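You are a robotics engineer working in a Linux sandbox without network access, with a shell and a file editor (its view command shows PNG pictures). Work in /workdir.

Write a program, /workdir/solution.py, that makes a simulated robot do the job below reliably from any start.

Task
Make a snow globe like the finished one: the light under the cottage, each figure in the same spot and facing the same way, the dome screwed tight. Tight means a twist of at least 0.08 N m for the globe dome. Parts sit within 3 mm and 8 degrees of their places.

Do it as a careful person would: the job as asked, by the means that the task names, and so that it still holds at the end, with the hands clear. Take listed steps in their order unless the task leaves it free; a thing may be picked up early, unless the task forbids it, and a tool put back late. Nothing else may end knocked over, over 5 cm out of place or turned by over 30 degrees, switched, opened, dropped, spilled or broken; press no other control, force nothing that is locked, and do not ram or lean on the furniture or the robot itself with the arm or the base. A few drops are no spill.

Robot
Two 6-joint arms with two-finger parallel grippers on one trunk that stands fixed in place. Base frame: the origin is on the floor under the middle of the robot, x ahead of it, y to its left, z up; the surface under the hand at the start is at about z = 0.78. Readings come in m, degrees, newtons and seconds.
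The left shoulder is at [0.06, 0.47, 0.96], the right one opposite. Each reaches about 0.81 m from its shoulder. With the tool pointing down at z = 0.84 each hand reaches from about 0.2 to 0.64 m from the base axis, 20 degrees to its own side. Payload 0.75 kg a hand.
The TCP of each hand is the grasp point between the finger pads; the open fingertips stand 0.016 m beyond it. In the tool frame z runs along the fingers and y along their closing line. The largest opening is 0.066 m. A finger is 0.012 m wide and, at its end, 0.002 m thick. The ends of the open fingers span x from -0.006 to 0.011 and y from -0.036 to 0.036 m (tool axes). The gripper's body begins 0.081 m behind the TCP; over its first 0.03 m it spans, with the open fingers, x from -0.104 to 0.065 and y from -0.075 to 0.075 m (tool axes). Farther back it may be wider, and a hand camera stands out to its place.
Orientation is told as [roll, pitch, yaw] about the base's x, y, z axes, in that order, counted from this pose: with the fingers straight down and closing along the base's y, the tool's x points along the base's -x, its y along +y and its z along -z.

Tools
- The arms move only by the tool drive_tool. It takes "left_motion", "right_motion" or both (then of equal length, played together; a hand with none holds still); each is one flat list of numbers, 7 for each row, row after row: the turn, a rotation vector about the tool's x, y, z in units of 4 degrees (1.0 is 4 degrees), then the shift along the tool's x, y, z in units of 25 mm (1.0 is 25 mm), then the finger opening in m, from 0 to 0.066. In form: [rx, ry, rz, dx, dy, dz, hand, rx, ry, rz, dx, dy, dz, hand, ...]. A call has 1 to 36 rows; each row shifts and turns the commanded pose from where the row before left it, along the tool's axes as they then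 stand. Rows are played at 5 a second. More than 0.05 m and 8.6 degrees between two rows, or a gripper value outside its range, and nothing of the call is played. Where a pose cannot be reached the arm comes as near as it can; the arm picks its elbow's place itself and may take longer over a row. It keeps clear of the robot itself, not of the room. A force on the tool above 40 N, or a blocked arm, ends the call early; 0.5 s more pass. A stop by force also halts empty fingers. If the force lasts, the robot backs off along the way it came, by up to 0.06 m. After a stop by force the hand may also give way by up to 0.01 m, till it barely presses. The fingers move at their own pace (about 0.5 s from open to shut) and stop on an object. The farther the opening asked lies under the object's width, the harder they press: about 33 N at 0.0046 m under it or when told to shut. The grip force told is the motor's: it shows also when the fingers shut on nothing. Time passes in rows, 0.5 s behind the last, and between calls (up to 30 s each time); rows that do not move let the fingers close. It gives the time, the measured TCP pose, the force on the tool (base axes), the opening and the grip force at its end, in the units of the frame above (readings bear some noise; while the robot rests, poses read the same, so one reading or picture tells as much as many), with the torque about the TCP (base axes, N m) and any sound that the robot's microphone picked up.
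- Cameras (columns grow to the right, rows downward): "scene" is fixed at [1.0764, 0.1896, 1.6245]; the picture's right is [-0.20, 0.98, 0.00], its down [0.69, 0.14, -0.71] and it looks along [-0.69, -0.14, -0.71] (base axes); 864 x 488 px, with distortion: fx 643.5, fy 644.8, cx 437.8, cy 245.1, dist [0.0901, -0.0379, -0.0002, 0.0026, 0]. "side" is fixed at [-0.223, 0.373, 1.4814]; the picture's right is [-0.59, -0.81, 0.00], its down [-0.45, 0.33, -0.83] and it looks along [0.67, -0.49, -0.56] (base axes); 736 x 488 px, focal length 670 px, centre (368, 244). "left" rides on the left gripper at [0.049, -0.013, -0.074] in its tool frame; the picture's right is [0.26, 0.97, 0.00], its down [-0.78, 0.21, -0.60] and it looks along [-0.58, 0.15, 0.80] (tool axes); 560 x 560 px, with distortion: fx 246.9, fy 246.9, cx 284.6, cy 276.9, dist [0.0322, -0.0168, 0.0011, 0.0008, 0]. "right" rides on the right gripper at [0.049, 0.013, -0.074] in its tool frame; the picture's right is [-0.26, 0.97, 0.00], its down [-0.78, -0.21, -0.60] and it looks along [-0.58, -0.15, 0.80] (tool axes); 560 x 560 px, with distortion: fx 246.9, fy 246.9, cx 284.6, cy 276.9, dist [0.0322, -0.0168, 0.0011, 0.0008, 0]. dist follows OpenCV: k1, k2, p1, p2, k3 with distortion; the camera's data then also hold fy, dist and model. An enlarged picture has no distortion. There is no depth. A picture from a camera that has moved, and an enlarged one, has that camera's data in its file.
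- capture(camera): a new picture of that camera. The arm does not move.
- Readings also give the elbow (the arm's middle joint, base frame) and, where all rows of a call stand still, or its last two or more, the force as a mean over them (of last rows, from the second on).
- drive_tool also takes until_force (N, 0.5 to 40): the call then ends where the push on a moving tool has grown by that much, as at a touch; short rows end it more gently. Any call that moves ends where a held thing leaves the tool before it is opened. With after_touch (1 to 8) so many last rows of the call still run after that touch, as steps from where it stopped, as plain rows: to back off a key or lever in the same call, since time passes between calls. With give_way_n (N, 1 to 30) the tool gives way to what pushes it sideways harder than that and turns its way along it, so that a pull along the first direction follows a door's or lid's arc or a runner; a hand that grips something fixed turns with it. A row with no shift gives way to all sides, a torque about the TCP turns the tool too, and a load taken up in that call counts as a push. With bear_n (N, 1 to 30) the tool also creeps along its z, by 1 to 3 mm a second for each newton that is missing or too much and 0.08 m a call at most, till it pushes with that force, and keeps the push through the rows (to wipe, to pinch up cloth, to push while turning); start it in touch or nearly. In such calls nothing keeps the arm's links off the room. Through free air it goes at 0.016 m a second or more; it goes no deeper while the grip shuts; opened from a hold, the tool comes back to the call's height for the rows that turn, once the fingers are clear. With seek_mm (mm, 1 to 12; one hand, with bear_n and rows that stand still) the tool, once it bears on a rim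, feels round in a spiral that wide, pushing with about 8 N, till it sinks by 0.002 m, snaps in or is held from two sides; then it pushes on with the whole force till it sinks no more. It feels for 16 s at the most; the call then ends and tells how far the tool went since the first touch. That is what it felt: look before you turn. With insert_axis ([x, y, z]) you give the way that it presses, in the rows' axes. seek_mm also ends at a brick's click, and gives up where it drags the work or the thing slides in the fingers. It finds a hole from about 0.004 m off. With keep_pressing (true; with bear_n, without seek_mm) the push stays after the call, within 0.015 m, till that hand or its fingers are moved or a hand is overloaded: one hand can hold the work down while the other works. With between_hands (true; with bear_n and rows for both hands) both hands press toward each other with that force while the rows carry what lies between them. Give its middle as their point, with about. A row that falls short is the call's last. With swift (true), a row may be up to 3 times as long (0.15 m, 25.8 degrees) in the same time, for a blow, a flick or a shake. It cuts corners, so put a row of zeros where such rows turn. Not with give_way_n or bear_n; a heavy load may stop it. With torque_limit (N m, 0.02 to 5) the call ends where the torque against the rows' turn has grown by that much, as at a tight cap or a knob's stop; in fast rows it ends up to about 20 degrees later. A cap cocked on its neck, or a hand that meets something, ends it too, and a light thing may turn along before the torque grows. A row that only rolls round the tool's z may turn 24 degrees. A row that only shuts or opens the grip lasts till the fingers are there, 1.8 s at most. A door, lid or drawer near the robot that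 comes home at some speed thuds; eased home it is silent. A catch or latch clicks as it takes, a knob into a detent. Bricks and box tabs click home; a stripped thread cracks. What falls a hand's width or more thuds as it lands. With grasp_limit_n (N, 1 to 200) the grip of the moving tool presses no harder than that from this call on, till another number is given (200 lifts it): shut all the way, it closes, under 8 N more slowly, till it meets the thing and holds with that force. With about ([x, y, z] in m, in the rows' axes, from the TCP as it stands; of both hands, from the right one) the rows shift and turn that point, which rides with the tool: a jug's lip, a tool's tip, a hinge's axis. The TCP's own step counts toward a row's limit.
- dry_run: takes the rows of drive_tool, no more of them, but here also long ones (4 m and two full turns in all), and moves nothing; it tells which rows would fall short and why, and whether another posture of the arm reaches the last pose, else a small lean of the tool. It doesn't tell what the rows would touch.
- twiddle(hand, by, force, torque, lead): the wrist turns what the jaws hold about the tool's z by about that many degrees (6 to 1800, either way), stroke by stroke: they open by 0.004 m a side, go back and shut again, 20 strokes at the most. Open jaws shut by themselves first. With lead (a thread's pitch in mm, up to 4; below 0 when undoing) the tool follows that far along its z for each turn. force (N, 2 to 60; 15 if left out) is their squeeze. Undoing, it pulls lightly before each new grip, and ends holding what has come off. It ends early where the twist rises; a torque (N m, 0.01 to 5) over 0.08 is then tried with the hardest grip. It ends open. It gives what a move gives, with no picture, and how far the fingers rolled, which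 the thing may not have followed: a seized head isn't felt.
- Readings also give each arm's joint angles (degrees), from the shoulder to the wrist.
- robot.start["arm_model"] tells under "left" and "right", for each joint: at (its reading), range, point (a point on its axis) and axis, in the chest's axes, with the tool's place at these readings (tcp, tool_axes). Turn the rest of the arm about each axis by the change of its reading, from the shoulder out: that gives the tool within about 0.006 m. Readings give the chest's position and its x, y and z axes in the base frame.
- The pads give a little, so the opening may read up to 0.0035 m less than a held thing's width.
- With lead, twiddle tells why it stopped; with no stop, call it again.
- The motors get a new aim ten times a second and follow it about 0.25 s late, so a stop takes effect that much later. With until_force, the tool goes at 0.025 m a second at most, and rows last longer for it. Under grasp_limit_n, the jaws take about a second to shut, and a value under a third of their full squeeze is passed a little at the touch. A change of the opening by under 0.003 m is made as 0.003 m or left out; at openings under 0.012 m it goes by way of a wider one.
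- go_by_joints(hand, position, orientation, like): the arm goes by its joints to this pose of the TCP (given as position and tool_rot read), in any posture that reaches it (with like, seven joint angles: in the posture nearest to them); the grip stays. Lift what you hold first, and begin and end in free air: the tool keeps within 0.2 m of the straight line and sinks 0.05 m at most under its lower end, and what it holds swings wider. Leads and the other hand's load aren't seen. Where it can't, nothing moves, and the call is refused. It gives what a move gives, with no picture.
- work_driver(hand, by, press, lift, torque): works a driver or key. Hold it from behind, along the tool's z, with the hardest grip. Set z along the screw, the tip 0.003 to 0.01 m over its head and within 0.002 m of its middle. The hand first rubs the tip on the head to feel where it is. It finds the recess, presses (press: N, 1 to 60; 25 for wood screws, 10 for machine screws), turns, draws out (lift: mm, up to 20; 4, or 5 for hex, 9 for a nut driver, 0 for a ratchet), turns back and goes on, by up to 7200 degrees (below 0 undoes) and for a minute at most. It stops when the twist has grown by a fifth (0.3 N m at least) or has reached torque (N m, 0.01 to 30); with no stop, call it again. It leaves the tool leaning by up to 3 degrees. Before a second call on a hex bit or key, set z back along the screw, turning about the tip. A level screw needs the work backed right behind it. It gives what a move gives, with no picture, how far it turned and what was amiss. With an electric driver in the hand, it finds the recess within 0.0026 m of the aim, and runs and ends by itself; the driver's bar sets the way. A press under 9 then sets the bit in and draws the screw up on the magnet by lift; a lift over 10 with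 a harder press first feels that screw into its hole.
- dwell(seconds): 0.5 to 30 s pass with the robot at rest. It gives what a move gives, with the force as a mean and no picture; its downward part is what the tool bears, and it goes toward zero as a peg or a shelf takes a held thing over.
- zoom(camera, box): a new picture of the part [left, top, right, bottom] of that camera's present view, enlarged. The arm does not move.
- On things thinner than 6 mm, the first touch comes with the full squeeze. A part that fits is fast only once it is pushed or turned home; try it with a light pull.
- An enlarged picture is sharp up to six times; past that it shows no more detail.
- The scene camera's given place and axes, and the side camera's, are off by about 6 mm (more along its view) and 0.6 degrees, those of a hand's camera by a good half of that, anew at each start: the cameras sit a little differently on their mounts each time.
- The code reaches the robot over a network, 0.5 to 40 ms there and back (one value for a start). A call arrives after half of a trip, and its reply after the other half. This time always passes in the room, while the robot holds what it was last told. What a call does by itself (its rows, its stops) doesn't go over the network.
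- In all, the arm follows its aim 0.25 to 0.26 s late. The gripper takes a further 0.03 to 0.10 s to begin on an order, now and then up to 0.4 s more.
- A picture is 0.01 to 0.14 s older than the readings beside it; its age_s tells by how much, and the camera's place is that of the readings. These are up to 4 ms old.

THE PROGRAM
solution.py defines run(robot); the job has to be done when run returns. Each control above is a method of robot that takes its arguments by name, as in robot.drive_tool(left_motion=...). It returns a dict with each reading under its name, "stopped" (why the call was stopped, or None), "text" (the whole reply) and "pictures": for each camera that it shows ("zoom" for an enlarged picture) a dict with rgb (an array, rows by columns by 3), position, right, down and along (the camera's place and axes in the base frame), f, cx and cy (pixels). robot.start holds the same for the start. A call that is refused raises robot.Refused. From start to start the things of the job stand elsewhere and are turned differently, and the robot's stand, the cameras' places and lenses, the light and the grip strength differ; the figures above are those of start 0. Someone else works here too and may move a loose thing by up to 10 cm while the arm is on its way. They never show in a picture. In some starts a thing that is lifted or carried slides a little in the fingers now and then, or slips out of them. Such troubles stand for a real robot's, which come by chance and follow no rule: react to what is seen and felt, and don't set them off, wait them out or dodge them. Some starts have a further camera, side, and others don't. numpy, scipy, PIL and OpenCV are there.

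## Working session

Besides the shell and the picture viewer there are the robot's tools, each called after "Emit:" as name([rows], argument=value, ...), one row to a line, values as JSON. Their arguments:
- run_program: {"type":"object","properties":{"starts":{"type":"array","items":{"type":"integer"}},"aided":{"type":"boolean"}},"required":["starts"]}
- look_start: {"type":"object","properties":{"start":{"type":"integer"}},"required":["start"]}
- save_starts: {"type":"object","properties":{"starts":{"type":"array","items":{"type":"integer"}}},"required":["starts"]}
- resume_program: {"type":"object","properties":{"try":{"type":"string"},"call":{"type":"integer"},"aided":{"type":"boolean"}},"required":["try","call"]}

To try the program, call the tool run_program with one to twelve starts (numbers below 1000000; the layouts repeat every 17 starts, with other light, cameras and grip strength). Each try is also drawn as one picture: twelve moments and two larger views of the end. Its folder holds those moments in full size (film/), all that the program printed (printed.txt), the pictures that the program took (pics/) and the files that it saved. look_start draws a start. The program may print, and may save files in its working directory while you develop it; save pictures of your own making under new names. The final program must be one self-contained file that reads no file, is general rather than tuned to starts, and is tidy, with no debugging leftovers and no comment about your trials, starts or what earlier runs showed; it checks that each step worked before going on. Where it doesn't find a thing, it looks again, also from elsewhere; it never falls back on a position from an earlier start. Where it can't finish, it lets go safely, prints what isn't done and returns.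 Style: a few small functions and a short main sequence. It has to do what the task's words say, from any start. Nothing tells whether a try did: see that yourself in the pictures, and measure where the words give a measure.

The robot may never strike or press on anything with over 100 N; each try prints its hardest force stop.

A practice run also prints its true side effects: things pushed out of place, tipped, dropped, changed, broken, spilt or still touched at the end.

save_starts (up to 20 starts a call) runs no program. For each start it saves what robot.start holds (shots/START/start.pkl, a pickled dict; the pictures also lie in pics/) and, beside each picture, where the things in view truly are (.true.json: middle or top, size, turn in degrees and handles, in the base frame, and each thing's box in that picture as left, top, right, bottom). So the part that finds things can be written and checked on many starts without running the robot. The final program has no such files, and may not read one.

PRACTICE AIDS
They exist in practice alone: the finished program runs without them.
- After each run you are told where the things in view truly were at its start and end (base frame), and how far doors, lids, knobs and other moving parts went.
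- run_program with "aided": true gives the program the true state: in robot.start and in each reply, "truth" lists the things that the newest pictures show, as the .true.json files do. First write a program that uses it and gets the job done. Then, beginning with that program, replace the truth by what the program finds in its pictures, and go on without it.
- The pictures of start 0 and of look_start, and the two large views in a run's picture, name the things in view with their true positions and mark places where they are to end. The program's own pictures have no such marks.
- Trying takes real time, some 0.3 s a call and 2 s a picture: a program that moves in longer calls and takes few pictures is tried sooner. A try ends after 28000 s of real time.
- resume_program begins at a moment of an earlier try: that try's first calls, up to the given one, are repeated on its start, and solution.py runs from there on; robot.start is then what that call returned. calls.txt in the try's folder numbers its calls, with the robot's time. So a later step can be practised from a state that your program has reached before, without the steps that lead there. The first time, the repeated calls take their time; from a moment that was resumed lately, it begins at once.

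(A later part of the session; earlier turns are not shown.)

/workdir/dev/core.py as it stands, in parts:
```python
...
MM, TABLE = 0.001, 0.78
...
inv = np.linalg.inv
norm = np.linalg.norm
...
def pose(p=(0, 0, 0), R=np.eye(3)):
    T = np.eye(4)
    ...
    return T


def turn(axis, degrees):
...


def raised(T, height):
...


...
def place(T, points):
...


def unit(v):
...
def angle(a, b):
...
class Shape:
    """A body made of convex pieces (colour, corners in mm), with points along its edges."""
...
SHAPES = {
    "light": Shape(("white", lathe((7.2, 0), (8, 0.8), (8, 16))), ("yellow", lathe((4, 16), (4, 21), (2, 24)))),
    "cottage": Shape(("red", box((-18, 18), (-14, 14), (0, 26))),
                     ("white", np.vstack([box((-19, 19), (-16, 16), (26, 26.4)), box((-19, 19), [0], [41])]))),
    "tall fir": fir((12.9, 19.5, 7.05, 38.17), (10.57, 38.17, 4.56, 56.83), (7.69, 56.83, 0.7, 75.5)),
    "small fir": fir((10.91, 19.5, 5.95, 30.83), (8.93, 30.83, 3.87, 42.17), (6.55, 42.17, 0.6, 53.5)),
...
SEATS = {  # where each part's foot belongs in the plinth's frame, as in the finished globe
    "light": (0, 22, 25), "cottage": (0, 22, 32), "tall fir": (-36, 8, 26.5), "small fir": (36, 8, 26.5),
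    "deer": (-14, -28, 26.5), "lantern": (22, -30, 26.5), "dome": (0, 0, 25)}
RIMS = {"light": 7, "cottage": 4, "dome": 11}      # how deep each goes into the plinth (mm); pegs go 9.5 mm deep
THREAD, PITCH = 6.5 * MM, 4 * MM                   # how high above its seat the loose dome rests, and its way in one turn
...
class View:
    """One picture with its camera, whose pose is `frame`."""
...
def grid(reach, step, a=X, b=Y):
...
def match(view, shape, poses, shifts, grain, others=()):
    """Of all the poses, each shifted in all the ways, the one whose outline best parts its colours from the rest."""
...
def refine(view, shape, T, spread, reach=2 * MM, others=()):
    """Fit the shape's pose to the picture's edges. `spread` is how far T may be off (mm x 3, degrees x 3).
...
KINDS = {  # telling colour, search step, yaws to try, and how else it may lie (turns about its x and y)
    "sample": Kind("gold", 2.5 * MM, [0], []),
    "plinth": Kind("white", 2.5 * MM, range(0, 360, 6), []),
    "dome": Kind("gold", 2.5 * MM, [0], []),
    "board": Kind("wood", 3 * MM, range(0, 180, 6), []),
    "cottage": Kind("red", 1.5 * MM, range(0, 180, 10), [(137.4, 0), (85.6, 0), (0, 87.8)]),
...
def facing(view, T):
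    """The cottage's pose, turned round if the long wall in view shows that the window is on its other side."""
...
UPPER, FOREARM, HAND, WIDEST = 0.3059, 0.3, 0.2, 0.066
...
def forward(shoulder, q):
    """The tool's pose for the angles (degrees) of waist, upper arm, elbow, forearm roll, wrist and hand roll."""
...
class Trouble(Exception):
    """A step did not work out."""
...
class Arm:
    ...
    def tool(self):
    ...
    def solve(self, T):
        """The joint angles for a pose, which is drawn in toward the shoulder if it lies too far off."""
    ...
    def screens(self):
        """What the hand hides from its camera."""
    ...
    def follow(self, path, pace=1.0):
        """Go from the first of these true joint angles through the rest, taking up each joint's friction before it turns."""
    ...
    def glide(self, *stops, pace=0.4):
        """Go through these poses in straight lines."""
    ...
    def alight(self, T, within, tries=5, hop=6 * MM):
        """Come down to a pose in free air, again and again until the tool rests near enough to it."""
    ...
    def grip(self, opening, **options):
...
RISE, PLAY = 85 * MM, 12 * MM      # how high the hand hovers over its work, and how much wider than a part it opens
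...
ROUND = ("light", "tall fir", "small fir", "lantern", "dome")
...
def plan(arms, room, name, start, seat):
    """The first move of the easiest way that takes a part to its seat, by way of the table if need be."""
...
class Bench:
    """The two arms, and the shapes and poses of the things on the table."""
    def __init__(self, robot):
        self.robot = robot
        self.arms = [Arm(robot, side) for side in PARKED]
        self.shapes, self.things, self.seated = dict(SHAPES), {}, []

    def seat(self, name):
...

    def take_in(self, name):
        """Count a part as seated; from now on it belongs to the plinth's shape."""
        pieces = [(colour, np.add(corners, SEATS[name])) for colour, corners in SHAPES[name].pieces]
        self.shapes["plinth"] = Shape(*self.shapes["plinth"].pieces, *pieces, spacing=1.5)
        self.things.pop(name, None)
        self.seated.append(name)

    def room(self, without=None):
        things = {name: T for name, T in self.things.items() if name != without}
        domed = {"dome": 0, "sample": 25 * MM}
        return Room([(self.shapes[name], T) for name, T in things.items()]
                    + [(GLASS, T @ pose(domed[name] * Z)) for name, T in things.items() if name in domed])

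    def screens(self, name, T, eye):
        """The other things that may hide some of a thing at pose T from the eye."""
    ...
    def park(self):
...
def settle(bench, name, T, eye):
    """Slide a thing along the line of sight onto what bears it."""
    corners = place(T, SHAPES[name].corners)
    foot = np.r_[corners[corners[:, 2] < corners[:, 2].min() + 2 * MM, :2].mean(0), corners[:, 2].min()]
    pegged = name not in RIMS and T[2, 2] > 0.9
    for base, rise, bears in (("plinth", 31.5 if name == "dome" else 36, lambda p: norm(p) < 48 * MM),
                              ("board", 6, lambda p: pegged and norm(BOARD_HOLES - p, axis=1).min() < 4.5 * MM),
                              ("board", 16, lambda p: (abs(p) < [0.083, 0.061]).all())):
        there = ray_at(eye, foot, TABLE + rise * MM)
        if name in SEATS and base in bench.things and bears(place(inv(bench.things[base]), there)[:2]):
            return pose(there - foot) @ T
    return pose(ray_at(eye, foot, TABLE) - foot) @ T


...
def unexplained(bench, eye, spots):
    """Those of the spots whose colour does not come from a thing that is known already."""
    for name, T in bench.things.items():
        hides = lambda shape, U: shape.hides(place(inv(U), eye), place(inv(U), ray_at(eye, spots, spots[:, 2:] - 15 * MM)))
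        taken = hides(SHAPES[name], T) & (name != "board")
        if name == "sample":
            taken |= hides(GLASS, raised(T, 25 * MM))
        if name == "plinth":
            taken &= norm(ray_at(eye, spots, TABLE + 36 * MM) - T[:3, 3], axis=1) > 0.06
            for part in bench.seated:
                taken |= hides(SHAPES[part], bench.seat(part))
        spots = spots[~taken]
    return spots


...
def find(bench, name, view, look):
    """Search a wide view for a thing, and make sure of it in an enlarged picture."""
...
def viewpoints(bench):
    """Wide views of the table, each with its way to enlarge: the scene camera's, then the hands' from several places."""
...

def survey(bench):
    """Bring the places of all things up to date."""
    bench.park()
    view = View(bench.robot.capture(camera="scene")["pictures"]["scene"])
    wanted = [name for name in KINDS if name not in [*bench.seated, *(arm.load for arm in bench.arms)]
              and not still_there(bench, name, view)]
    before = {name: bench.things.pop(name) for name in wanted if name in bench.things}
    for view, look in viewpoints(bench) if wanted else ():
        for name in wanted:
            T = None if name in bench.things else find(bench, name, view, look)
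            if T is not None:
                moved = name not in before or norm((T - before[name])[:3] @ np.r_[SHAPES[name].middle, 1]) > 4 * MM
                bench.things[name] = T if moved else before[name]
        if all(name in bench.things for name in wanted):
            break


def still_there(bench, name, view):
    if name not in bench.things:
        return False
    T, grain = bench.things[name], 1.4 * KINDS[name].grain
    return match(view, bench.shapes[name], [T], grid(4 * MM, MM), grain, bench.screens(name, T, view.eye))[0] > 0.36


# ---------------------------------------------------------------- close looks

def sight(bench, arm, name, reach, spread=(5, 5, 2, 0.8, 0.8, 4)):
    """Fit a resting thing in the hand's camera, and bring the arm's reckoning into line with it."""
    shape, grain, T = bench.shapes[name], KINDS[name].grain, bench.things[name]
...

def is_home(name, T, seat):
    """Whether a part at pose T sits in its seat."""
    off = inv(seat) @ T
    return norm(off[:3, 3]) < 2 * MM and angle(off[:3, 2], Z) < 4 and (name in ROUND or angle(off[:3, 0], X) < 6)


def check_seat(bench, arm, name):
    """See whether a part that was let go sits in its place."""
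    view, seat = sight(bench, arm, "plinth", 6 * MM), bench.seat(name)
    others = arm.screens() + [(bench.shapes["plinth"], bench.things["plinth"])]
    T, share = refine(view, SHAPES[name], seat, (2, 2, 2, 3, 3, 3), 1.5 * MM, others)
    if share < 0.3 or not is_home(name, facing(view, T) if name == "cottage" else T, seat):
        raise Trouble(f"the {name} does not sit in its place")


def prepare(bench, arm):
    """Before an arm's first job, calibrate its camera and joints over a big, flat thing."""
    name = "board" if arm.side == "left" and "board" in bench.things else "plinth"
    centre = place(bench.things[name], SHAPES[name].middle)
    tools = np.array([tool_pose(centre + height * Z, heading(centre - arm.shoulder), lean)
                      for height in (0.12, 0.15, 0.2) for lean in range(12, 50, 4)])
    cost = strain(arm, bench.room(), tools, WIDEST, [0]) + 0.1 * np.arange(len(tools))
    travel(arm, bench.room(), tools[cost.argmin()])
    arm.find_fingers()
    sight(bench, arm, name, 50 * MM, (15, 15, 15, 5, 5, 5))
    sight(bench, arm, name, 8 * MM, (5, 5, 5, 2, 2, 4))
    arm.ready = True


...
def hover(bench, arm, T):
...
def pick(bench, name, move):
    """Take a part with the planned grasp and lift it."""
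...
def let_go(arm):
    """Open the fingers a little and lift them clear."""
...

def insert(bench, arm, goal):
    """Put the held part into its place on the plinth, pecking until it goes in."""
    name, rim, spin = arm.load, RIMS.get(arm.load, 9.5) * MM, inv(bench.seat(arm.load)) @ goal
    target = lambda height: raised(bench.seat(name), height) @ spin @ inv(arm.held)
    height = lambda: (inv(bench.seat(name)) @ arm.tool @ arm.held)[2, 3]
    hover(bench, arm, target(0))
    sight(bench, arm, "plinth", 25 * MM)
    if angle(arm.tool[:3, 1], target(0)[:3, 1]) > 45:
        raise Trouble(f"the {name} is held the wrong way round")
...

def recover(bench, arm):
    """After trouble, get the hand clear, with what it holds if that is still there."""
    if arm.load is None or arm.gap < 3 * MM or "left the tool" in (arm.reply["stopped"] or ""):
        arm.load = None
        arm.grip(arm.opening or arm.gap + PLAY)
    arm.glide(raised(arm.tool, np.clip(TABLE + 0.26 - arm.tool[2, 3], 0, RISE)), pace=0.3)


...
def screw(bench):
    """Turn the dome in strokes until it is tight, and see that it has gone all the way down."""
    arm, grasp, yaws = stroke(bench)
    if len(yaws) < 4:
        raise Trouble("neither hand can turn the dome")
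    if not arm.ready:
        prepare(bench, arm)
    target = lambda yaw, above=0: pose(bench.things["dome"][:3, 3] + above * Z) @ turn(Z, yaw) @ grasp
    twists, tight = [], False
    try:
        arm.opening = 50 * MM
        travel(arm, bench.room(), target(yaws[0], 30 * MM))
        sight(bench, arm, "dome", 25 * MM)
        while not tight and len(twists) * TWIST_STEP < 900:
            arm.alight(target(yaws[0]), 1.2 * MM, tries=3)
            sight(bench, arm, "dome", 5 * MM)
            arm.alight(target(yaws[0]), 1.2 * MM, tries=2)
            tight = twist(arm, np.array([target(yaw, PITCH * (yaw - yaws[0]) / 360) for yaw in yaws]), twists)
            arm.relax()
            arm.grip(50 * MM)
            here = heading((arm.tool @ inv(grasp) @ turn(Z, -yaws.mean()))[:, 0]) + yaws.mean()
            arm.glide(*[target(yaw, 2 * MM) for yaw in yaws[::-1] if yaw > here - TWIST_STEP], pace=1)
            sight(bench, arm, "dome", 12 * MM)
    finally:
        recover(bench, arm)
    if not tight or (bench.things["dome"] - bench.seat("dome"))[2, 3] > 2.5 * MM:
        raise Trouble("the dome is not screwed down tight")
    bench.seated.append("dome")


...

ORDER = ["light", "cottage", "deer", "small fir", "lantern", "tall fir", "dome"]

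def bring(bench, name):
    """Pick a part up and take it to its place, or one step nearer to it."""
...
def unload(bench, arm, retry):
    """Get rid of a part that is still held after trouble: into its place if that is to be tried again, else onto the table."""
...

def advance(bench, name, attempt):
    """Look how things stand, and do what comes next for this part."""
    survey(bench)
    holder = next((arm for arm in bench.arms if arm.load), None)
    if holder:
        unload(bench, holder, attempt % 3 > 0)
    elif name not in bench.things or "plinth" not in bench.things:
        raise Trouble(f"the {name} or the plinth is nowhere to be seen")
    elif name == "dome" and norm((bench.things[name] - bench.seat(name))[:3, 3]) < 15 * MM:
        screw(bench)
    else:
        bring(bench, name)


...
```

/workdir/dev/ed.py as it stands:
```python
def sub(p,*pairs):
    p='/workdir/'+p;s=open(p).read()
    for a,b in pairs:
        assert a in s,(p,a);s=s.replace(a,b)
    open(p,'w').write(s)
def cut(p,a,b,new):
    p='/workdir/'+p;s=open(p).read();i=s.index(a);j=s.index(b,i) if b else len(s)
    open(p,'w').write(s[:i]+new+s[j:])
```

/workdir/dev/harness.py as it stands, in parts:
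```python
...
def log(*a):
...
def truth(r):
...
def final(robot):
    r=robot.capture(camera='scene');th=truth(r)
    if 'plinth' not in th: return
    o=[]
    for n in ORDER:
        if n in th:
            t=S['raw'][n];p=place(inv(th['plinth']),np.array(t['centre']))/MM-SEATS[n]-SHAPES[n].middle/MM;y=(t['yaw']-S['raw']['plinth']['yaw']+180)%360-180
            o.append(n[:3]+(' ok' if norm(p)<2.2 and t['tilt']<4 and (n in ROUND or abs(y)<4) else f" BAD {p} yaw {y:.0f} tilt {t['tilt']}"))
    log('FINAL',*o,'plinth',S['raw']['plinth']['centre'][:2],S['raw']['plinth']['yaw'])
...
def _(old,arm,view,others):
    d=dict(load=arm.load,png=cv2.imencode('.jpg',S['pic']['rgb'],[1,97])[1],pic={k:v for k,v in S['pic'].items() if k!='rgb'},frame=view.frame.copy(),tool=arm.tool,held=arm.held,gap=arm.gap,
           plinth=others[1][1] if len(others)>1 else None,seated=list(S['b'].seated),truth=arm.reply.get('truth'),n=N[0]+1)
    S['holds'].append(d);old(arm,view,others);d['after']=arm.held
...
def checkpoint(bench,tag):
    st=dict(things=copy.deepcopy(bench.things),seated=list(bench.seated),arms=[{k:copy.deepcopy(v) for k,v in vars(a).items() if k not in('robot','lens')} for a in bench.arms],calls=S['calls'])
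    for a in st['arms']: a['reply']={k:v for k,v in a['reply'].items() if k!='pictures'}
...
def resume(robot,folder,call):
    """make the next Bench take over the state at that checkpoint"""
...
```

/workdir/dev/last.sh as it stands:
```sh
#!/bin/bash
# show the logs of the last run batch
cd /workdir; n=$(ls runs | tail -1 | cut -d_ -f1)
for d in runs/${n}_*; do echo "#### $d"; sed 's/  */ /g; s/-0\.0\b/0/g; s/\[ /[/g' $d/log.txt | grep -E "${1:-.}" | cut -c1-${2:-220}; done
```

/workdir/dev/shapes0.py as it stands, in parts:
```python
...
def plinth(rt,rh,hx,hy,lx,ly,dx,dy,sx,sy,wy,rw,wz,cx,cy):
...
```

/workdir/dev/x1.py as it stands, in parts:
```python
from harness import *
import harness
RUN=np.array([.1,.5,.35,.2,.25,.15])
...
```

Emit:
resume_program(try="031_start118", call=270, aided=true)

```text
start 118: the program crashed; ended at 500 s after 10 calls; force stops 0; side effects: none; picture: runs/033_start118/film.png
truly, at the start (base frame, m): globe plinth middle [0.337, -0.065, 0.798], turned 102.0 degrees; button light middle [0.409, 0.109, 0.792], turned -25.0 degrees; toy cottage middle [0.276, 0.155, 0.795], turned -171.0 degrees; tall fir middle [0.5, 0.066, 0.818], turned -114.0 degrees; small fir middle [0.263, 0.264, 0.807], turned 59.0 degrees; toy deer middle [0.325, 0.202, 0.81], turned -90.0 degrees; toy lantern middle [0.395, 0.258, 0.819], turned -90.0 degrees; globe dome middle [0.351, -0.227, 0.85], turned -96.0 degrees; figure board middle [0.36, 0.203, 0.788], turned -90.0 degrees; clear wrapper middle [0.587, 0.072, 0.785], its own corners [[0.553, 0.076, 0.78], [0.561, 0.051, 0.78], [0.62, 0.075, 0.78], [0.615, 0.089, 0.781]], 72% lying open; fox card middle [0.579, 0.377, 0.781], turned -48.0 degrees; paste spatula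 middle [0.676, -0.006, 0.787], turned -147.0 degrees; frosted paper sprig middle [0.604, 0.401, 0.78], turned 45.0 degrees; paper hat cutout middle [0.576, 0.478, 0.781], turned 101.0 degrees; paper deer cutout middle [0.627, 0.382, 0.781], turned 23.0 degrees; fine paintbrush middle [0.65, 0.05, 0.783], turned 23.0 degrees
truly, at the end (base frame, m): globe plinth middle [0.335, -0.063, 0.798], turned 102.0 degrees; button light middle [0.313, -0.067, 0.817], turned 171.0 degrees; toy cottage middle [0.314, -0.068, 0.832], turned 102.0 degrees; tall fir middle [0.5, 0.066, 0.818], turned -114.0 degrees; small fir middle [0.32, -0.03, 0.833], turned 160.0 degrees; toy deer middle [0.365, -0.071, 0.83], turned 102.0 degrees; toy lantern middle [0.395, 0.257, 0.819], turned -89.0 degrees; globe dome middle [0.351, -0.227, 0.85], turned -96.0 degrees; finished snow globe middle [0.344, -0.396, 0.863], turned -105.0 degrees; paper hat cutout middle [0.576, 0.478, 0.781], turned 101.0 degrees; foam tape roll middle [0.599, 0.559, 0.785], turned -90.0 degrees; plywood sledge shape middle [0.611, 0.492, 0.783], turned 70.0 degrees; paper poinsettia middle [0.614, 0.495, 0.78], turned 63.0 degrees; fox card middle [0.579, 0.377, 0.781], turned -48.0 degrees; paper baubles cutout middle [0.627, 0.457, 0.782], turned -131.0 degrees; frosted paper sprig middle [0.604, 0.401, 0.78], turned 45.0 degrees
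Traceback (most recent call last):
  File "solution.py", line 4, in run
    resume(robot,'031_start118',270);harness.run(robot,test('lantern'))
                                     ~~~~~~~~~~~^^^^^^^^^^^^^^^^^^^^^^^
  File "/workdir/dev/harness.py", line 155, in run
    try: (main or core.run)(Counting(robot))
         ~~~~~~~~~~~~~~~~~~^^^^^^^^^^^^^^^^^
  File "/workdir/dev/x1.py", line 13, in main
    b=Bench(robot);survey(b)
                   ~~~~~~^^^
  File "/workdir/dev/core.py", line 884, in survey
    T = None if name in bench.things else find(bench, name, view, look)
                                          ~~~~^^^^^^^^^^^^^^^^^^^^^^^^^
  File "/workdir/dev/harness.py", line 22, in <lambda>
    old=getattr(obj,name);setattr(obj,name,lambda *a,**k:fn(old,*a,**k))
                                                         ~~^^^^^^^^^^^^
  File "/workdir/dev/harness.py", line 84, in _
    S['found'].append(x);return T
    ~^^^^^^^^^
KeyError: 'found'
```

```bash
cd /workdir; dev/last.sh 'RES|joints|Error|PRINT' 300
```

```text
#### runs/033_start118
KeyError: 'found'
```

```bash
cd /workdir; sed -i 's/^import harness/import harness\nfrom core import */' dev/x1.py
```

```text
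(no output)
```

Emit:
resume_program(try="031_start118", call=270, aided=true)

```text
start 118: the program ran to its end; ended at 730 s after 98 calls; force stops 0; side effects: globe lantern is still touched; picture: runs/034_start118/film.png
truly, at the start (base frame, m): globe plinth middle [0.337, -0.065, 0.798], turned 102.0 degrees; button light middle [0.409, 0.109, 0.792], turned -25.0 degrees; toy cottage middle [0.276, 0.155, 0.795], turned -171.0 degrees; tall fir middle [0.5, 0.066, 0.818], turned -114.0 degrees; small fir middle [0.263, 0.264, 0.807], turned 59.0 degrees; toy deer middle [0.325, 0.202, 0.81], turned -90.0 degrees; toy lantern middle [0.395, 0.258, 0.819], turned -90.0 degrees; globe dome middle [0.351, -0.227, 0.85], turned -96.0 degrees; figure board middle [0.36, 0.203, 0.788], turned -90.0 degrees; clear wrapper middle [0.587, 0.072, 0.785], its own corners [[0.553, 0.076, 0.78], [0.561, 0.051, 0.78], [0.62, 0.075, 0.78], [0.615, 0.089, 0.781]], 72% lying open; fox card middle [0.579, 0.377, 0.781], turned -48.0 degrees; paste spatula middle [0.676, -0.006, 0.787], turned -147.0 degrees; frosted paper sprig middle [0.604, 0.401, 0.78], turned 45.0 degrees; paper hat cutout middle [0.576, 0.478, 0.781], turned 101.0 degrees; paper deer cutout middle [0.627, 0.382, 0.781], turned 23.0 degrees; fine paintbrush middle [0.65, 0.05, 0.783], turned 23.0 degrees
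truly, at the end (base frame, m): globe plinth middle [0.335, -0.063, 0.798], turned 102.0 degrees; toy cottage middle [0.314, -0.068, 0.832], turned 102.0 degrees; tall fir middle [0.5, 0.066, 0.818], turned -114.0 degrees; small fir middle [0.32, -0.03, 0.833], turned 160.0 degrees; toy deer middle [0.365, -0.071, 0.83], turned 102.0 degrees; toy lantern middle [0.358, -0.035, 0.865], turned -79.0 degrees; globe dome middle [0.351, -0.227, 0.85], turned -96.0 degrees; figure board middle [0.362, 0.202, 0.788], turned -89.0 degrees; clear wrapper middle [0.587, 0.072, 0.785], its own corners [[0.553, 0.076, 0.78], [0.561, 0.051, 0.78], [0.62, 0.075, 0.78], [0.615, 0.089, 0.781]], 72% lying open; paste spatula middle [0.676, -0.006, 0.787], turned -147.0 degrees; finished snow globe middle [0.344, -0.396, 0.863], turned -105.0 degrees; fine paintbrush middle [0.65, 0.05, 0.783], turned 23.0 degrees; small sorting dish middle [0.625, -0.19, 0.793], turned -90.0 degrees; soft dusting brush middle [0.524, -0.31, 0.785], turned -87.0 degrees; flat paintbrush middle [0.559, -0.3, 0.785], turned -82.0 degrees; snow paint jar lid middle [0.73, -0.2, 0.838], turned -130.0 degrees
```

```bash
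cd /workdir; dev/last.sh 'RES|joints|Error|PRINT' 300
```

```text
#### runs/034_start118
 730 joints [-56.3 -25.1 31.6 -10.8 81.5 68.6] per 4mm [0.0 -1.6 -4.6 0.2 6.1 -1.1]
 730 RES 0 rms miss [1.0 1.2 4.9] [1.0 0.8 2.6] [0.5 0.9 2.6] then [-0.4 0.1 -1.6] [0.5 0.6 2.0]
 730 RES 1 rms miss [0.6 1.0 1.7] [1.1 0.7 2.9] [1.0 1.0 3.1] then [-0.9 -0.2 -2.8] [0.2 0.4 2.8]
 730 RES 1.6 rms miss [1.5 0.5 3.1] [0.6 0.5 1.8] [0.5 1.0 2.2] then [-0.9 0.5 -4.2] [0.5 0.4 0.4]
```

```bash
cd /workdir; cat > dev/x2.py <<'E'
from harness import *
import harness
from core import *
def test(name,n=16):
  def main(robot):
    b=Bench(robot);survey(b)
    move=plan(b.arms,b.room(name),name,b.things[name],b.seat(name));arm=move.arm
    pick(b,name,move);spin=inv(b.seat(name))@move.goal;rim=RIMS.get(name,9.5)*MM
    target=lambda h:raised(b.seat(name),h)@spin@inv(arm.held)
    off=lambda:(arm.tool@arm.held-b.seat(name))[:3,3]
    tilt=lambda:angle((arm.tool@arm.held)[:3,2],Z)
    hover(b,arm,target(0));sight(b,arm,'plinth',25*MM);arm.alight(target(45*MM),1.5*MM,tries=2);sight(b,arm,'plinth',4*MM)
    arm.alight(target(rim+6*MM),1.5*MM,tries=2);sight(b,arm,'plinth',4*MM)
    rng=np.random.default_rng(0)
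    for i in range(n):
        arm.alight(pose(rng.normal(0,.8,3)*MM*[1,1,0])@target(rim+3*MM),1.2*MM,tries=2,hop=4*MM)
        arm.glide(raised(arm.tool,-off()[2]+rim-7*MM),pace=.08);sight(b,arm,'plinth',4*MM)
        s=f'{off()/MM} t{tilt():.1f}'
        for j in range(2):
          if off()[2]>rim-2*MM:
            d=off()*[1,1,0]
            arm.glide(pose(-d-3*MM*unit(d)-7*MM*Z)@arm.tool,pace=.05);sight(b,arm,'plinth',4*MM)
            s+=f' > {off()/MM} t{tilt():.1f} F{arm.reply[arm.side+"_ft_force"][2]}'
        truth(arm.reply);log('RES',s,'IN' if off()[2]<rim-2*MM else '',S['raw']['plinth']['centre'][:2])
        arm.glide(raised(arm.tool,rim+5*MM-off()[2]),pace=.1);sight(b,arm,'plinth',4*MM)
  return main
E
cat > solution.py <<'E'
import sys; sys.path.insert(0,'/workdir/dev')
from x2 import *
def run(robot):
    resume(robot,'031_start118',270);harness.run(robot,test('lantern'))
E
```

```text
(no output)
```

Emit:
resume_program(try="031_start118", call=270, aided=true)

```text
start 118: the program ran to its end; ended at 779 s after 159 calls; force stops 0; side effects: globe lantern is still touched; picture: runs/035_start118/film.png
truly, at the start (base frame, m): globe plinth middle [0.337, -0.065, 0.798], turned 102.0 degrees; button light middle [0.409, 0.109, 0.792], turned -25.0 degrees; toy cottage middle [0.276, 0.155, 0.795], turned -171.0 degrees; tall fir middle [0.5, 0.066, 0.818], turned -114.0 degrees; small fir middle [0.263, 0.264, 0.807], turned 59.0 degrees; toy deer middle [0.325, 0.202, 0.81], turned -90.0 degrees; toy lantern middle [0.395, 0.258, 0.819], turned -90.0 degrees; globe dome middle [0.351, -0.227, 0.85], turned -96.0 degrees; figure board middle [0.36, 0.203, 0.788], turned -90.0 degrees; clear wrapper middle [0.587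, 0.072, 0.785], its own corners [[0.553, 0.076, 0.78], [0.561, 0.051, 0.78], [0.62, 0.075, 0.78], [0.615, 0.089, 0.781]], 72% lying open; fox card middle [0.579, 0.377, 0.781], turned -48.0 degrees; paste spatula middle [0.676, -0.006, 0.787], turned -147.0 degrees; frosted paper sprig middle [0.604, 0.401, 0.78], turned 45.0 degrees; paper hat cutout middle [0.576, 0.478, 0.781], turned 101.0 degrees; paper deer cutout middle [0.627, 0.382, 0.781], turned 23.0 degrees; fine paintbrush middle [0.65, 0.05, 0.783], turned 23.0 degrees
truly, at the end (base frame, m): globe plinth middle [0.335, -0.061, 0.798], turned 103.0 degrees; toy cottage middle [0.314, -0.067, 0.832], turned 103.0 degrees; tall fir middle [0.5, 0.066, 0.818], turned -114.0 degrees; small fir middle [0.319, -0.028, 0.833], turned 161.0 degrees; toy deer middle [0.365, -0.068, 0.83], turned 103.0 degrees; toy lantern middle [0.363, -0.033, 0.857], turned -77.0 degrees; globe dome middle [0.351, -0.227, 0.85], turned -96.0 degrees; figure board middle [0.362, 0.201, 0.788], turned -89.0 degrees; clear wrapper middle [0.587, 0.072, 0.785], its own corners [[0.553, 0.076, 0.78], [0.561, 0.051, 0.78], [0.62, 0.075, 0.78], [0.615, 0.089, 0.781]], 72% lying open; paste spatula middle [0.676, -0.006, 0.787], turned -147.0 degrees; finished snow globe middle [0.344, -0.396, 0.863], turned -105.0 degrees; fine paintbrush middle [0.65, 0.05, 0.783], turned 23.0 degrees; small sorting dish middle [0.625, -0.19, 0.793], turned -90.0 degrees; soft dusting brush middle [0.524, -0.31, 0.785], turned -87.0 degrees; flat paintbrush middle [0.559, -0.3, 0.785], turned -82.0 degrees; snow paint jar lid middle [0.73, -0.2, 0.838], turned -130.0 degrees
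```

```bash
cd /workdir; dev/last.sh 'RES|joints|Error|PRINT' 300
```

```text
#### runs/035_start118
 557 RES [-2.1 -2.2 9.5] t1.4 > [3.6 0.6 9.3] t1.7 F2.9 > [-0.5 -0.4 7.1] t1.7 F-1.1 IN [0.335, -0.063]
 575 RES [-0.8 -0.2 8.3] t1.7 > [5.5 -2.3 9.3] t1.8 F1.0 > [-0.6 -0.2 5.9] t2.1 F-2.1 IN [0.335, -0.063]
 588 RES [0.5 0.5 8.1] t1.6 > [-0.7 -0.2 2.7] t2.5 F2.8 IN [0.335, -0.063]
 599 RES [-0.1 -0.4 5.8] t0.9 IN [0.335, -0.064]
 618 RES [-2.0 -1.2 9.1] t0.9 > [0.3 0.0 7.8] t1.9 F4.6 > [-0.8 -1.0 8.0] t1.8 F1.7 [0.335, -0.064]
 638 RES [0.9 0.1 8.3] t1.7 > [-1.3 -2.2 13.0] t1.4 F0.7 > [2.1 3.8 9.1] t2.2 F-2.4 [0.335, -0.064]
 653 RES [1.8 -0.5 9.2] t7.7 > [-0.2 0.4 4.6] t8.0 F-2.4 IN [0.335, -0.064]
 664 RES [-0.4 0.3 6.4] t1.4 IN [0.335, -0.063]
 684 RES [0 1.0 8.2] t1.9 > [0.4 -6.5 10.7] t1.7 F0.7 > [0.2 0.7 7.9] t2.5 F-3.1 [0.335, -0.063]
 696 RES [-0.8 -0.8 8.0] t2.0 > [-0.1 0.3 4.5] t2.5 F4.7 IN [0.335, -0.063]
 713 RES [-3.2 -1.6 9.0] t1.3 > [4.8 -2.5 10.9] t2.1 F1.9 > [-0.8 0 7.1] t2.0 F-4.3 IN [0.335, -0.062]
 724 RES [-0.7 0.2 5.5] t2.1 IN [0.335, -0.062]
 732 RES [-0.6 0.2 6.4] t1.8 IN [0.335, -0.062]
 746 RES [1.2 -1.1 8.6] t1.7 > [-0.4 0.2 5.2] t2.3 F-3.3 IN [0.335, -0.062]
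 764 RES [-1.1 0.2 7.8] t1.7 > [6.1 -5.1 9.2] t1.9 F1.8 > [-0.7 -0.1 5.6] t2.2 F-4.3 IN [0.335, -0.062]
 775 RES [-1.5 -1.2 8.8] t1.2 > [-0.1 0.2 4.4] t2.1 F3.2 IN [0.335, -0.061]
```

```bash
cd /workdir; python3 - <<'E'
s=open('dev/x2.py').read()
s=s.replace("for j in range(2):","for j in range(1):").replace("if off()[2]>rim-2*MM:","if off()[2]>rim-2*MM and norm(off()[:2])<3*MM:").replace("pose(-d-3*MM*unit(d)-7*MM*Z)@arm.tool,pace=.05","pose(-d-1.5*MM*unit(d)-15*MM*Z)@arm.tool,pace=.08").replace("n=16","n=20")
open('dev/x2.py','w').write(s)
E
```

```text
(no output)
```

Emit:
resume_program(try="031_start118", call=270, aided=true)

```text
start 118: the program ran to its end; ended at 806 s after 173 calls; force stops 0; side effects: globe lantern is still touched; picture: runs/036_start118/film.png
truly, at the start (base frame, m): globe plinth middle [0.337, -0.065, 0.798], turned 102.0 degrees; button light middle [0.409, 0.109, 0.792], turned -25.0 degrees; toy cottage middle [0.276, 0.155, 0.795], turned -171.0 degrees; tall fir middle [0.5, 0.066, 0.818], turned -114.0 degrees; small fir middle [0.263, 0.264, 0.807], turned 59.0 degrees; toy deer middle [0.325, 0.202, 0.81], turned -90.0 degrees; toy lantern middle [0.395, 0.258, 0.819], turned -90.0 degrees; globe dome middle [0.351, -0.227, 0.85], turned -96.0 degrees; figure board middle [0.36, 0.203, 0.788], turned -90.0 degrees; clear wrapper middle [0.587, 0.072, 0.785], its own corners [[0.553, 0.076, 0.78], [0.561, 0.051, 0.78], [0.62, 0.075, 0.78], [0.615, 0.089, 0.781]], 72% lying open; fox card middle [0.579, 0.377, 0.781], turned -48.0 degrees; paste spatula middle [0.676, -0.006, 0.787], turned -147.0 degrees; frosted paper sprig middle [0.604, 0.401, 0.78], turned 45.0 degrees; paper hat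 cutout middle [0.576, 0.478, 0.781], turned 101.0 degrees; paper deer cutout middle [0.627, 0.382, 0.781], turned 23.0 degrees; fine paintbrush middle [0.65, 0.05, 0.783], turned 23.0 degrees
truly, at the end (base frame, m): globe plinth middle [0.339, -0.065, 0.798], turned 98.0 degrees; toy cottage middle [0.317, -0.069, 0.832], turned 98.0 degrees; tall fir middle [0.5, 0.066, 0.818], turned -114.0 degrees; small fir middle [0.326, -0.031, 0.833], turned 157.0 degrees; toy deer middle [0.368, -0.074, 0.83], turned 98.0 degrees; toy lantern middle [0.37, -0.04, 0.861], turned -80.0 degrees; globe dome middle [0.351, -0.227, 0.85], turned -96.0 degrees; figure board middle [0.362, 0.202, 0.788], turned -89.0 degrees; clear wrapper middle [0.587, 0.072, 0.785], its own corners [[0.553, 0.076, 0.78], [0.561, 0.051, 0.78], [0.62, 0.075, 0.78], [0.615, 0.089, 0.781]], 72% lying open; paste spatula middle [0.676, -0.006, 0.787], turned -147.0 degrees; finished snow globe middle [0.344, -0.396, 0.863], turned -105.0 degrees; fine paintbrush middle [0.65, 0.05, 0.783], turned 23.0 degrees; small sorting dish middle [0.625, -0.19, 0.793], turned -90.0 degrees; soft dusting brush middle [0.524, -0.31, 0.785], turned -87.0 degrees; flat paintbrush middle [0.559, -0.3, 0.785], turned -82.0 degrees; snow paint jar lid middle [0.73, -0.2, 0.838], turned -130.0 degrees
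```

```bash
cd /workdir; dev/last.sh 'RES|joints|Error|PRINT' 300
```

```text
#### runs/036_start118
 552 RES [-0.3 0.4 7.8] t2.1 > [-0.5 0 0] t2.9 F7.9 IN [0.335, -0.063]
 570 RES [0.1 -0.7 8.6] t5.7 > [1.1 -1.7 9.6] t5.3 F4.7 [0.336, -0.064]
 584 RES [2.4 0 9.4] t1.8 > [-0.5 -3.8 6.2] t0.8 F15.3 IN [0.336, -0.064]
 599 RES [0.3 0.9 8.2] t3.8 > [-0.6 0.2 1.7] t4.7 F6.5 IN [0.336, -0.064]
 612 RES [-3.6 -1.5 9.4] t2.2 [0.336, -0.065]
 623 RES [-1.9 -4.1 8.7] t1.6 [0.336, -0.065]
 638 RES [-1.1 2.0 8.9] t2.5 > [2.1 -4.7 8.9] t2.8 F5.7 [0.336, -0.065]
 653 RES [0.3 -2.1 8.9] t2.1 > [-0.3 0 1.4] t2.8 F11.5 IN [0.336, -0.065]
 667 RES [0.3 0.7 8.5] t2.0 > [-0.6 -0.8 1.4] t2.9 F7.1 IN [0.336, -0.065]
 682 RES [-0.5 -1.2 7.9] t2.8 > [0.3 -0.3 7.9] t3.9 F15.1 [0.337, -0.066]
 694 RES [-1.5 -1.3 8.4] t2.7 > [0.1 -0.1 2.0] t3.6 F5.5 IN [0.337, -0.066]
 703 RES [-0.1 0.1 6.8] t2.3 IN [0.338, -0.066]
 714 RES [-2.1 0.9 9.1] t2.1 > [5.4 -6.0 9.2] t1.4 F7.4 [0.338, -0.066]
 726 RES [1.9 -4.6 8.8] t1.4 [0.338, -0.066]
 738 RES [1.1 -1.1 9.1] t2.2 > [-0.3 -0.5 1.5] t3.1 F10.0 IN [0.338, -0.066]
 750 RES [-0.8 1.9 9.1] t1.9 > [2.6 -6.3 8.7] t1.5 F6.0 [0.338, -0.065]
 764 RES [0.6 -1.5 8.5] t2.0 > [3.7 -0.1 8.9] t1.9 F14.5 [0.338, -0.065]
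 776 RES [0.1 -0.2 6.2] t2.4 IN [0.338, -0.065]
 790 RES [-2.3 1.3 8.4] t1.3 > [4.3 -4.9 8.6] t1.3 F7.7 [0.338, -0.065]
 802 RES [0.5 -1.7 7.7] t2.0 > [0.3 -0.7 7.7] t2.2 F15.9 [0.338, -0.065]
```

```bash
cd /workdir; python3 - <<'E'
s=open('dev/x2.py').read()
s=s.replace("arm.glide(pose(-d-1.5*MM*unit(d)-15*MM*Z)@arm.tool,pace=.08)","press(arm,11*MM)").replace("def test(","""def press(arm,depth):
    here=arm.solve(pose(arm.trim)@arm.tool)
    rate=np.array([(forward(arm.shoulder,here+.1*e)-forward(arm.shoulder,here))[2,3]/.1 for e in np.eye(6)])
    arm.follow([here,here-depth*rate/(rate@rate)],.08)
def test(""")
open('dev/x2.py','w').write(s)
E
```

```text
(no output)
```

Emit:
resume_program(try="031_start118", call=270, aided=true)

```text
start 118: the program ran to its end; ended at 796 s after 168 calls; force stops 0; side effects: globe lantern is still touched; picture: runs/037_start118/film.png
truly, at the start (base frame, m): globe plinth middle [0.337, -0.065, 0.798], turned 102.0 degrees; button light middle [0.409, 0.109, 0.792], turned -25.0 degrees; toy cottage middle [0.276, 0.155, 0.795], turned -171.0 degrees; tall fir middle [0.5, 0.066, 0.818], turned -114.0 degrees; small fir middle [0.263, 0.264, 0.807], turned 59.0 degrees; toy deer middle [0.325, 0.202, 0.81], turned -90.0 degrees; toy lantern middle [0.395, 0.258, 0.819], turned -90.0 degrees; globe dome middle [0.351, -0.227, 0.85], turned -96.0 degrees; figure board middle [0.36, 0.203, 0.788], turned -90.0 degrees; clear wrapper middle [0.587, 0.072, 0.785], its own corners [[0.553, 0.076, 0.78], [0.561, 0.051, 0.78], [0.62, 0.075, 0.78], [0.615, 0.089, 0.781]], 72% lying open; fox card middle [0.579, 0.377, 0.781], turned -48.0 degrees; paste spatula middle [0.676, -0.006, 0.787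], turned -147.0 degrees; frosted paper sprig middle [0.604, 0.401, 0.78], turned 45.0 degrees; paper hat cutout middle [0.576, 0.478, 0.781], turned 101.0 degrees; paper deer cutout middle [0.627, 0.382, 0.781], turned 23.0 degrees; fine paintbrush middle [0.65, 0.05, 0.783], turned 23.0 degrees
truly, at the end (base frame, m): globe plinth middle [0.337, -0.06, 0.798], turned 104.0 degrees; toy cottage middle [0.315, -0.065, 0.832], turned 104.0 degrees; tall fir middle [0.5, 0.066, 0.818], turned -114.0 degrees; small fir middle [0.32, -0.027, 0.833], turned 162.0 degrees; toy deer middle [0.367, -0.066, 0.83], turned 104.0 degrees; toy lantern middle [0.363, -0.032, 0.859], turned -73.0 degrees; globe dome middle [0.351, -0.227, 0.85], turned -96.0 degrees; figure board middle [0.361, 0.202, 0.788], turned -89.0 degrees; clear wrapper middle [0.587, 0.072, 0.785], its own corners [[0.553, 0.076, 0.78], [0.561, 0.051, 0.78], [0.62, 0.075, 0.78], [0.615, 0.089, 0.781]], 72% lying open; paste spatula middle [0.676, -0.006, 0.787], turned -147.0 degrees; finished snow globe middle [0.344, -0.396, 0.863], turned -105.0 degrees; fine paintbrush middle [0.65, 0.05, 0.783], turned 23.0 degrees; small sorting dish middle [0.625, -0.19, 0.793], turned -90.0 degrees; soft dusting brush middle [0.524, -0.31, 0.785], turned -87.0 degrees; flat paintbrush middle [0.559, -0.3, 0.785], turned -82.0 degrees; snow paint jar lid middle [0.73, -0.2, 0.838], turned -130.0 degrees
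```

```bash
cd /workdir; dev/last.sh 'RES|joints|Error|PRINT' 300
```

```text
#### runs/037_start118
 552 RES [-2.2 -0.3 9.1] t1.4 > [-2.4 0.7 9.3] t2.2 F10.8 [0.335, -0.063]
 567 RES [0.0 -3.0 9.2] t1.4 > [-0.2 -2.8 9.0] t1.4 F9.5 [0.335, -0.063]
 578 RES [0.2 -0.5 7.6] t1.0 > [-0.7 0.3 -0.1] t2.3 F1.1 IN [0.335, -0.061]
 593 RES [-1.8 -2.4 8.9] t1.2 > [-2.2 -0.8 9.0] t2.0 F12.2 [0.335, -0.061]
 607 RES [-2.6 0.1 9.1] t2.1 > [-2.4 1.3 9.3] t3.0 F5.4 [0.335, -0.061]
 616 RES [-0.3 -0.4 7.1] t2.1 IN [0.335, -0.061]
 631 RES [0.7 -0.4 8.2] t2.1 > [0 1.1 8.1] t3.0 F7.3 [0.335, -0.061]
 643 RES [3.4 -2.3 9.1] t1.5 [0.335, -0.061]
 655 RES [0.1 -0.3 5.0] t2.1 IN [0.335, -0.061]
 670 RES [-0.6 -0.7 8.3] t5.6 > [-0.4 0.7 2.6] t9.7 F5.8 IN [0.336, -0.06]
 683 RES [-0.3 -0.3 2.9] t1.8 IN [0.336, -0.06]
 694 RES [-0.7 0.1 7.5] t2.2 IN [0.336, -0.06]
 705 RES [-2.3 -1.2 9.0] t0.5 > [-5.7 2.6 9.0] t2.6 F6.9 [0.336, -0.06]
 717 RES [-0.1 -0.6 4.4] t1.7 IN [0.336, -0.06]
 731 RES [-1.8 1.5 9.0] t1.6 > [-2.1 2.4 9.1] t2.6 F6.5 [0.336, -0.06]
 745 RES [-1.1 0.5 7.9] t1.9 > [-2.5 1.4 8.9] t2.9 F10.6 [0.336, -0.06]
 757 RES [0 -0.3 4.8] t1.7 IN [0.336, -0.06]
 772 RES [-2.7 -1.2 9.0] t1.0 > [-2.9 -0.8 8.9] t1.6 F9.0 [0.336, -0.06]
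 783 RES [-1.7 -1.9 9.0] t1.6 > [-0.8 0.2 0.3] t3.4 F5.2 IN [0.336, -0.059]
 792 RES [0.1 -0.4 5.0] t1.8 IN [0.337, -0.059]
```

```bash
cd /workdir/dev; cat > /tmp/e.py <<'E'
from ed import *
cut('src/g_skills.py','def is_home','def prepare','''def check_seat(bench, arm, name):
    """See whether a part that was let go sits in its place."""
    view, seat = sight(bench, arm, "plinth", 6 * MM), raised(bench.seat(name), THREAD * (name == "dome"))
    others = arm.screens() + [(bench.shapes["plinth"], bench.things["plinth"])]
    T, share = refine(view, SHAPES[name], seat, (2, 2, 2, 3, 3, 3), 1.5 * MM, others)
    if share < 0.25:
        raise Trouble(f"the {name} is not seen in its place")
    bench.things[name] = facing(view, T) if name == "cottage" else T
    off = inv(seat) @ bench.things[name]
    if norm(off[:3, 3]) > 2.4 * MM or angle(off[:3, 2], Z) > 4 or (name not in ROUND and angle(off[:3, 0], X) > 6):
        raise Trouble(f"the {name} does not sit in its place")


''')
cut('src/g_skills.py','def insert','def recover','''def peck(bench, arm, target):
    """Bring the held part down on its place, again and again until it goes in."""
    rim, floor = RIMS.get(arm.load, 9.5) * MM, THREAD * (arm.load == "dome")
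    off = lambda: (arm.tool @ arm.held - bench.seat(arm.load))[:3, 3]
    drift = np.zeros(3)
    for count in range(14):
        aside = turn(Z, 137 * count)[:3, 0] * max(count - 3, 0) ** 0.5 * 0.5 * MM
        arm.alight(pose(aside - drift) @ target(rim + 3 * MM), 0.8 * MM, tries=3, hop=4 * MM)
        arm.glide(raised(arm.tool, rim - 7 * MM - off()[2]), pace=0.08)
        sight(bench, arm, "plinth", 4 * MM)
        drift[:2] += 0.25 * (off() - aside)[:2].clip(-2 * MM, 2 * MM)
        if norm(off()[:2]) < 1.5 * MM or off()[2] < rim - 2 * MM:
            arm.glide(raised(arm.tool, floor - 5 * MM - off()[2]), pace=0.08)
            sight(bench, arm, "plinth", 4 * MM)
            if off()[2] < (rim + floor) / 2:
                return
    raise Trouble(f"the {arm.load} does not go into its place")


def insert(bench, arm, goal):
    """Put the held part into its place on the plinth."""
    name, spin = arm.load, inv(bench.seat(arm.load)) @ goal
    target = lambda height: raised(bench.seat(name), height) @ spin @ inv(arm.held)
    hover(bench, arm, target(0))
    sight(bench, arm, "plinth", 25 * MM)
    if angle(arm.tool[:3, 1], target(0)[:3, 1]) > 45:
        raise Trouble(f"the {name} is held the wrong way round")
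    for height in (90, 45, RIMS.get(name, 9.5) + 6)[name != "dome":]:
        arm.alight(target(height * MM), 1.5 * MM, tries=2)
        sight(bench, arm, "plinth", 4 * MM)
    peck(bench, arm, target)
    let_go(arm)
    arm.grip(min(arm.opening + 20 * MM, WIDEST) if name in ("cottage", "dome") else arm.opening)
    check_seat(bench, arm, name)
    bench.take_in(name)
    arm.glide(raised(arm.tool, RISE - 20 * MM))


''')
sub('src/g_skills.py',('''    bench.seated.append("dome")
''','''    bench.done.append("screwing")
'''))
cut('src/f_bench.py','    def take_in','    def room','''    def take_in(self, name):
        """Count a part as seated; one that goes under the dome belongs to the plinth's shape from now on."""
        self.done.append(name)
        if name != "dome":
            pieces = [(colour, np.add(corners, SEATS[name])) for colour, corners in SHAPES[name].pieces]
            self.shapes["plinth"] = Shape(*self.shapes["plinth"].pieces, *pieces, spacing=1.5)
            self.things.pop(name, None)

''')
sub('src/f_bench.py',('self.seated = dict','self.done = dict'),('for part in bench.seated:','for part in bench.done:'),
('''lambda p: norm(p) < 48 * MM),''','''lambda p: norm(p) < 48 * MM or "dome" in bench.done),'''))
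cut('src/f_bench.py','def survey',None,'''def survey(bench):
    """Bring the places of all things up to date. Once the dome is on, it stands for the whole globe."""
    bench.park()
    view = View(bench.robot.capture(camera="scene")["pictures"]["scene"])
    loose = ["dome"] if "dome" in bench.done else [name for name in KINDS if name not in bench.done]
    wanted = [name for name in loose if name not in (arm.load for arm in bench.arms) and not still_there(bench, name, view)]
    before = {name: bench.things.pop(name) for name in wanted if name in bench.things}
    for view, look in viewpoints(bench) if wanted else ():
        for name in wanted:
            T = None if name in bench.things else find(bench, name, view, look)
            if T is not None:
                moved = name not in before or norm((T - before[name])[:3] @ np.r_[SHAPES[name].middle, 1]) > 4 * MM
                bench.things[name] = T if moved else before[name]
        if all(name in bench.things for name in wanted):
            break
    if "dome" in bench.done and "dome" in bench.things:
        bench.things.setdefault("plinth", pose(TABLE * Z))[:2, 3] = bench.things["dome"][:2, 3]


def still_there(bench, name, view):
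    """Whether a thing is seen where it was last; a plinth is judged by the dome if that covers it."""
    if name not in bench.things:
        return False
    if name == "plinth" and "dome" in bench.things and norm((bench.things["dome"] - bench.seat("dome"))[:3, 3]) < 20 * MM:
        name = "dome"
    T, grain = bench.things[name], 1.4 * KINDS[name].grain
    return match(view, bench.shapes[name], [T], grid(4 * MM, MM), grain, bench.screens(name, T, view.eye))[0] > 0.36
''')
cut('src/h_main.py','def advance',None,'''def advance(bench, step, attempt):
    """Look how things stand, and do what comes next for this step."""
    survey(bench)
    holder = next((arm for arm in bench.arms if arm.load), None)
    name = "dome" if step == "screwing" else step
    if holder:
        unload(bench, holder, attempt % 3 > 0)
    elif name not in bench.things or "plinth" not in bench.things:
        raise Trouble(f"the {name} or the plinth is nowhere to be seen")
    elif step == "screwing":
        screw(bench)
    else:
        bring(bench, name)


def run(robot):
    bench = Bench(robot)
    for step in STEPS:
        for attempt in range(10):
            try:
                advance(bench, step, attempt)
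            except Trouble as trouble:
                print("Trying again:", trouble)
            if step in bench.done:
                break
        else:
            break
    try:
        for arm in bench.arms:
            if arm.load:
                unload(bench, arm, False)
        bench.park()
    except Trouble as trouble:
        print(trouble)
    missing = [step for step in STEPS if step not in bench.done]
    print("Not done: " + ", ".join(missing) if missing else "The snow globe is finished.")
''')
sub('src/h_main.py',('ORDER = ["light", "cottage", "deer", "small fir", "lantern", "tall fir", "dome"]','STEPS = ["light", "cottage", "deer", "small fir", "lantern", "tall fir", "dome", "screwing"]'))
sub('dev/harness.py',("list(S['b'].seated)","list(S['b'].done)"),("list(bench.seated)","list(bench.done)"),("for n in ORDER:","for n in STEPS:"))
E
PYTHONPATH=. python3 /tmp/e.py; python3 build.py; grep -n "seated\|ORDER" core.py; cd ..; cat > solution.py <<'E'
import sys; sys.path.insert(0,'/workdir/dev')
from harness import *
import harness
def main(robot):
    core.STEPS[:]=["dome","screwing"];core.run(robot)
def run(robot):
    resume(robot,'031_start110',354);harness.run(robot,main)
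E
sed -i 's/for n in STEPS:/for n in SEATS:/' dev/harness.py
```

```text
232:    def sample(self, image, points, border=cv2.BORDER_CONSTANT):
265:        cv2.warpAffine(part["rgb"], np.c_[s * np.eye(2), shift], canvas.shape[1::-1], canvas, borderMode=cv2.BORDER_TRANSPARENT)
299:    rgb = np.mean([view.sample(view.rgb, across + s * pixel * along[:, None], cv2.BORDER_REPLICATE) for s in (-1.5, 0, 1.5)], 0)
736:        """Count a part as seated; one that goes under the dome belongs to the plinth's shape from now on."""
```

Emit:
resume_program(try="031_start110", call=354, aided=true)

```text
start 110: the program ran to its end; ended at 885 s after 153 calls; force stops 0; side effects: none; picture: runs/038_start110/film.png
truly, at the start (base frame, m): globe plinth middle [0.491, -0.079, 0.798], turned -86.0 degrees; button light middle [0.364, 0.091, 0.792], turned -138.0 degrees; toy cottage middle [0.511, 0.065, 0.816], turned 50.0 degrees; tall fir middle [0.615, 0.081, 0.818], turned 163.0 degrees; small fir middle [0.435, -0.216, 0.807], turned -156.0 degrees; toy deer middle [0.421, 0.117, 0.81], turned -91.0 degrees; toy lantern middle [0.492, 0.172, 0.819], turned -91.0 degrees; globe dome middle [0.528, -0.245, 0.85], turned 177.0 degrees; figure board middle [0.456, 0.118, 0.788], turned -91.0 degrees; finished snow globe middle [0.45, -0.431, 0.863], turned -71.0 degrees; soft dusting brush middle [0.624, -0.36, 0.785], turned -87.0 degrees; flat paintbrush middle [0.659, -0.35, 0.785], turned -82.0 degrees; clear wrapper middle [0.687, 0.022, 0.785], its own corners [[0.653, 0.026, 0.78], [0.661, 0.002, 0.78], [0.72, 0.025, 0.78], [0.715, 0.039, 0.781]], 72% lying open; small sorting dish middle [0.725, -0.24, 0.793], turned -90.0 degrees; paste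 spatula middle [0.776, -0.056, 0.787], turned -147.0 degrees
truly, at the end (base frame, m): globe plinth middle [0.48, -0.079, 0.798], turned -146.0 degrees; button light middle [0.493, -0.097, 0.817], turned 132.0 degrees; toy cottage middle [0.492, -0.097, 0.832], turned -146.0 degrees; tall fir middle [0.514, -0.066, 0.844], turned 23.0 degrees; small fir middle [0.455, -0.106, 0.833], turned -162.0 degrees; toy deer middle [0.475, -0.048, 0.83], turned -146.0 degrees; toy lantern middle [0.445, -0.066, 0.839], turned -18.0 degrees; globe dome middle [0.48, -0.079, 0.876], turned -115.0 degrees; finished snow globe middle [0.45, -0.431, 0.863], turned -71.0 degrees; soft dusting brush middle [0.624, -0.36, 0.785], turned -87.0 degrees
The snow globe is finished.
```

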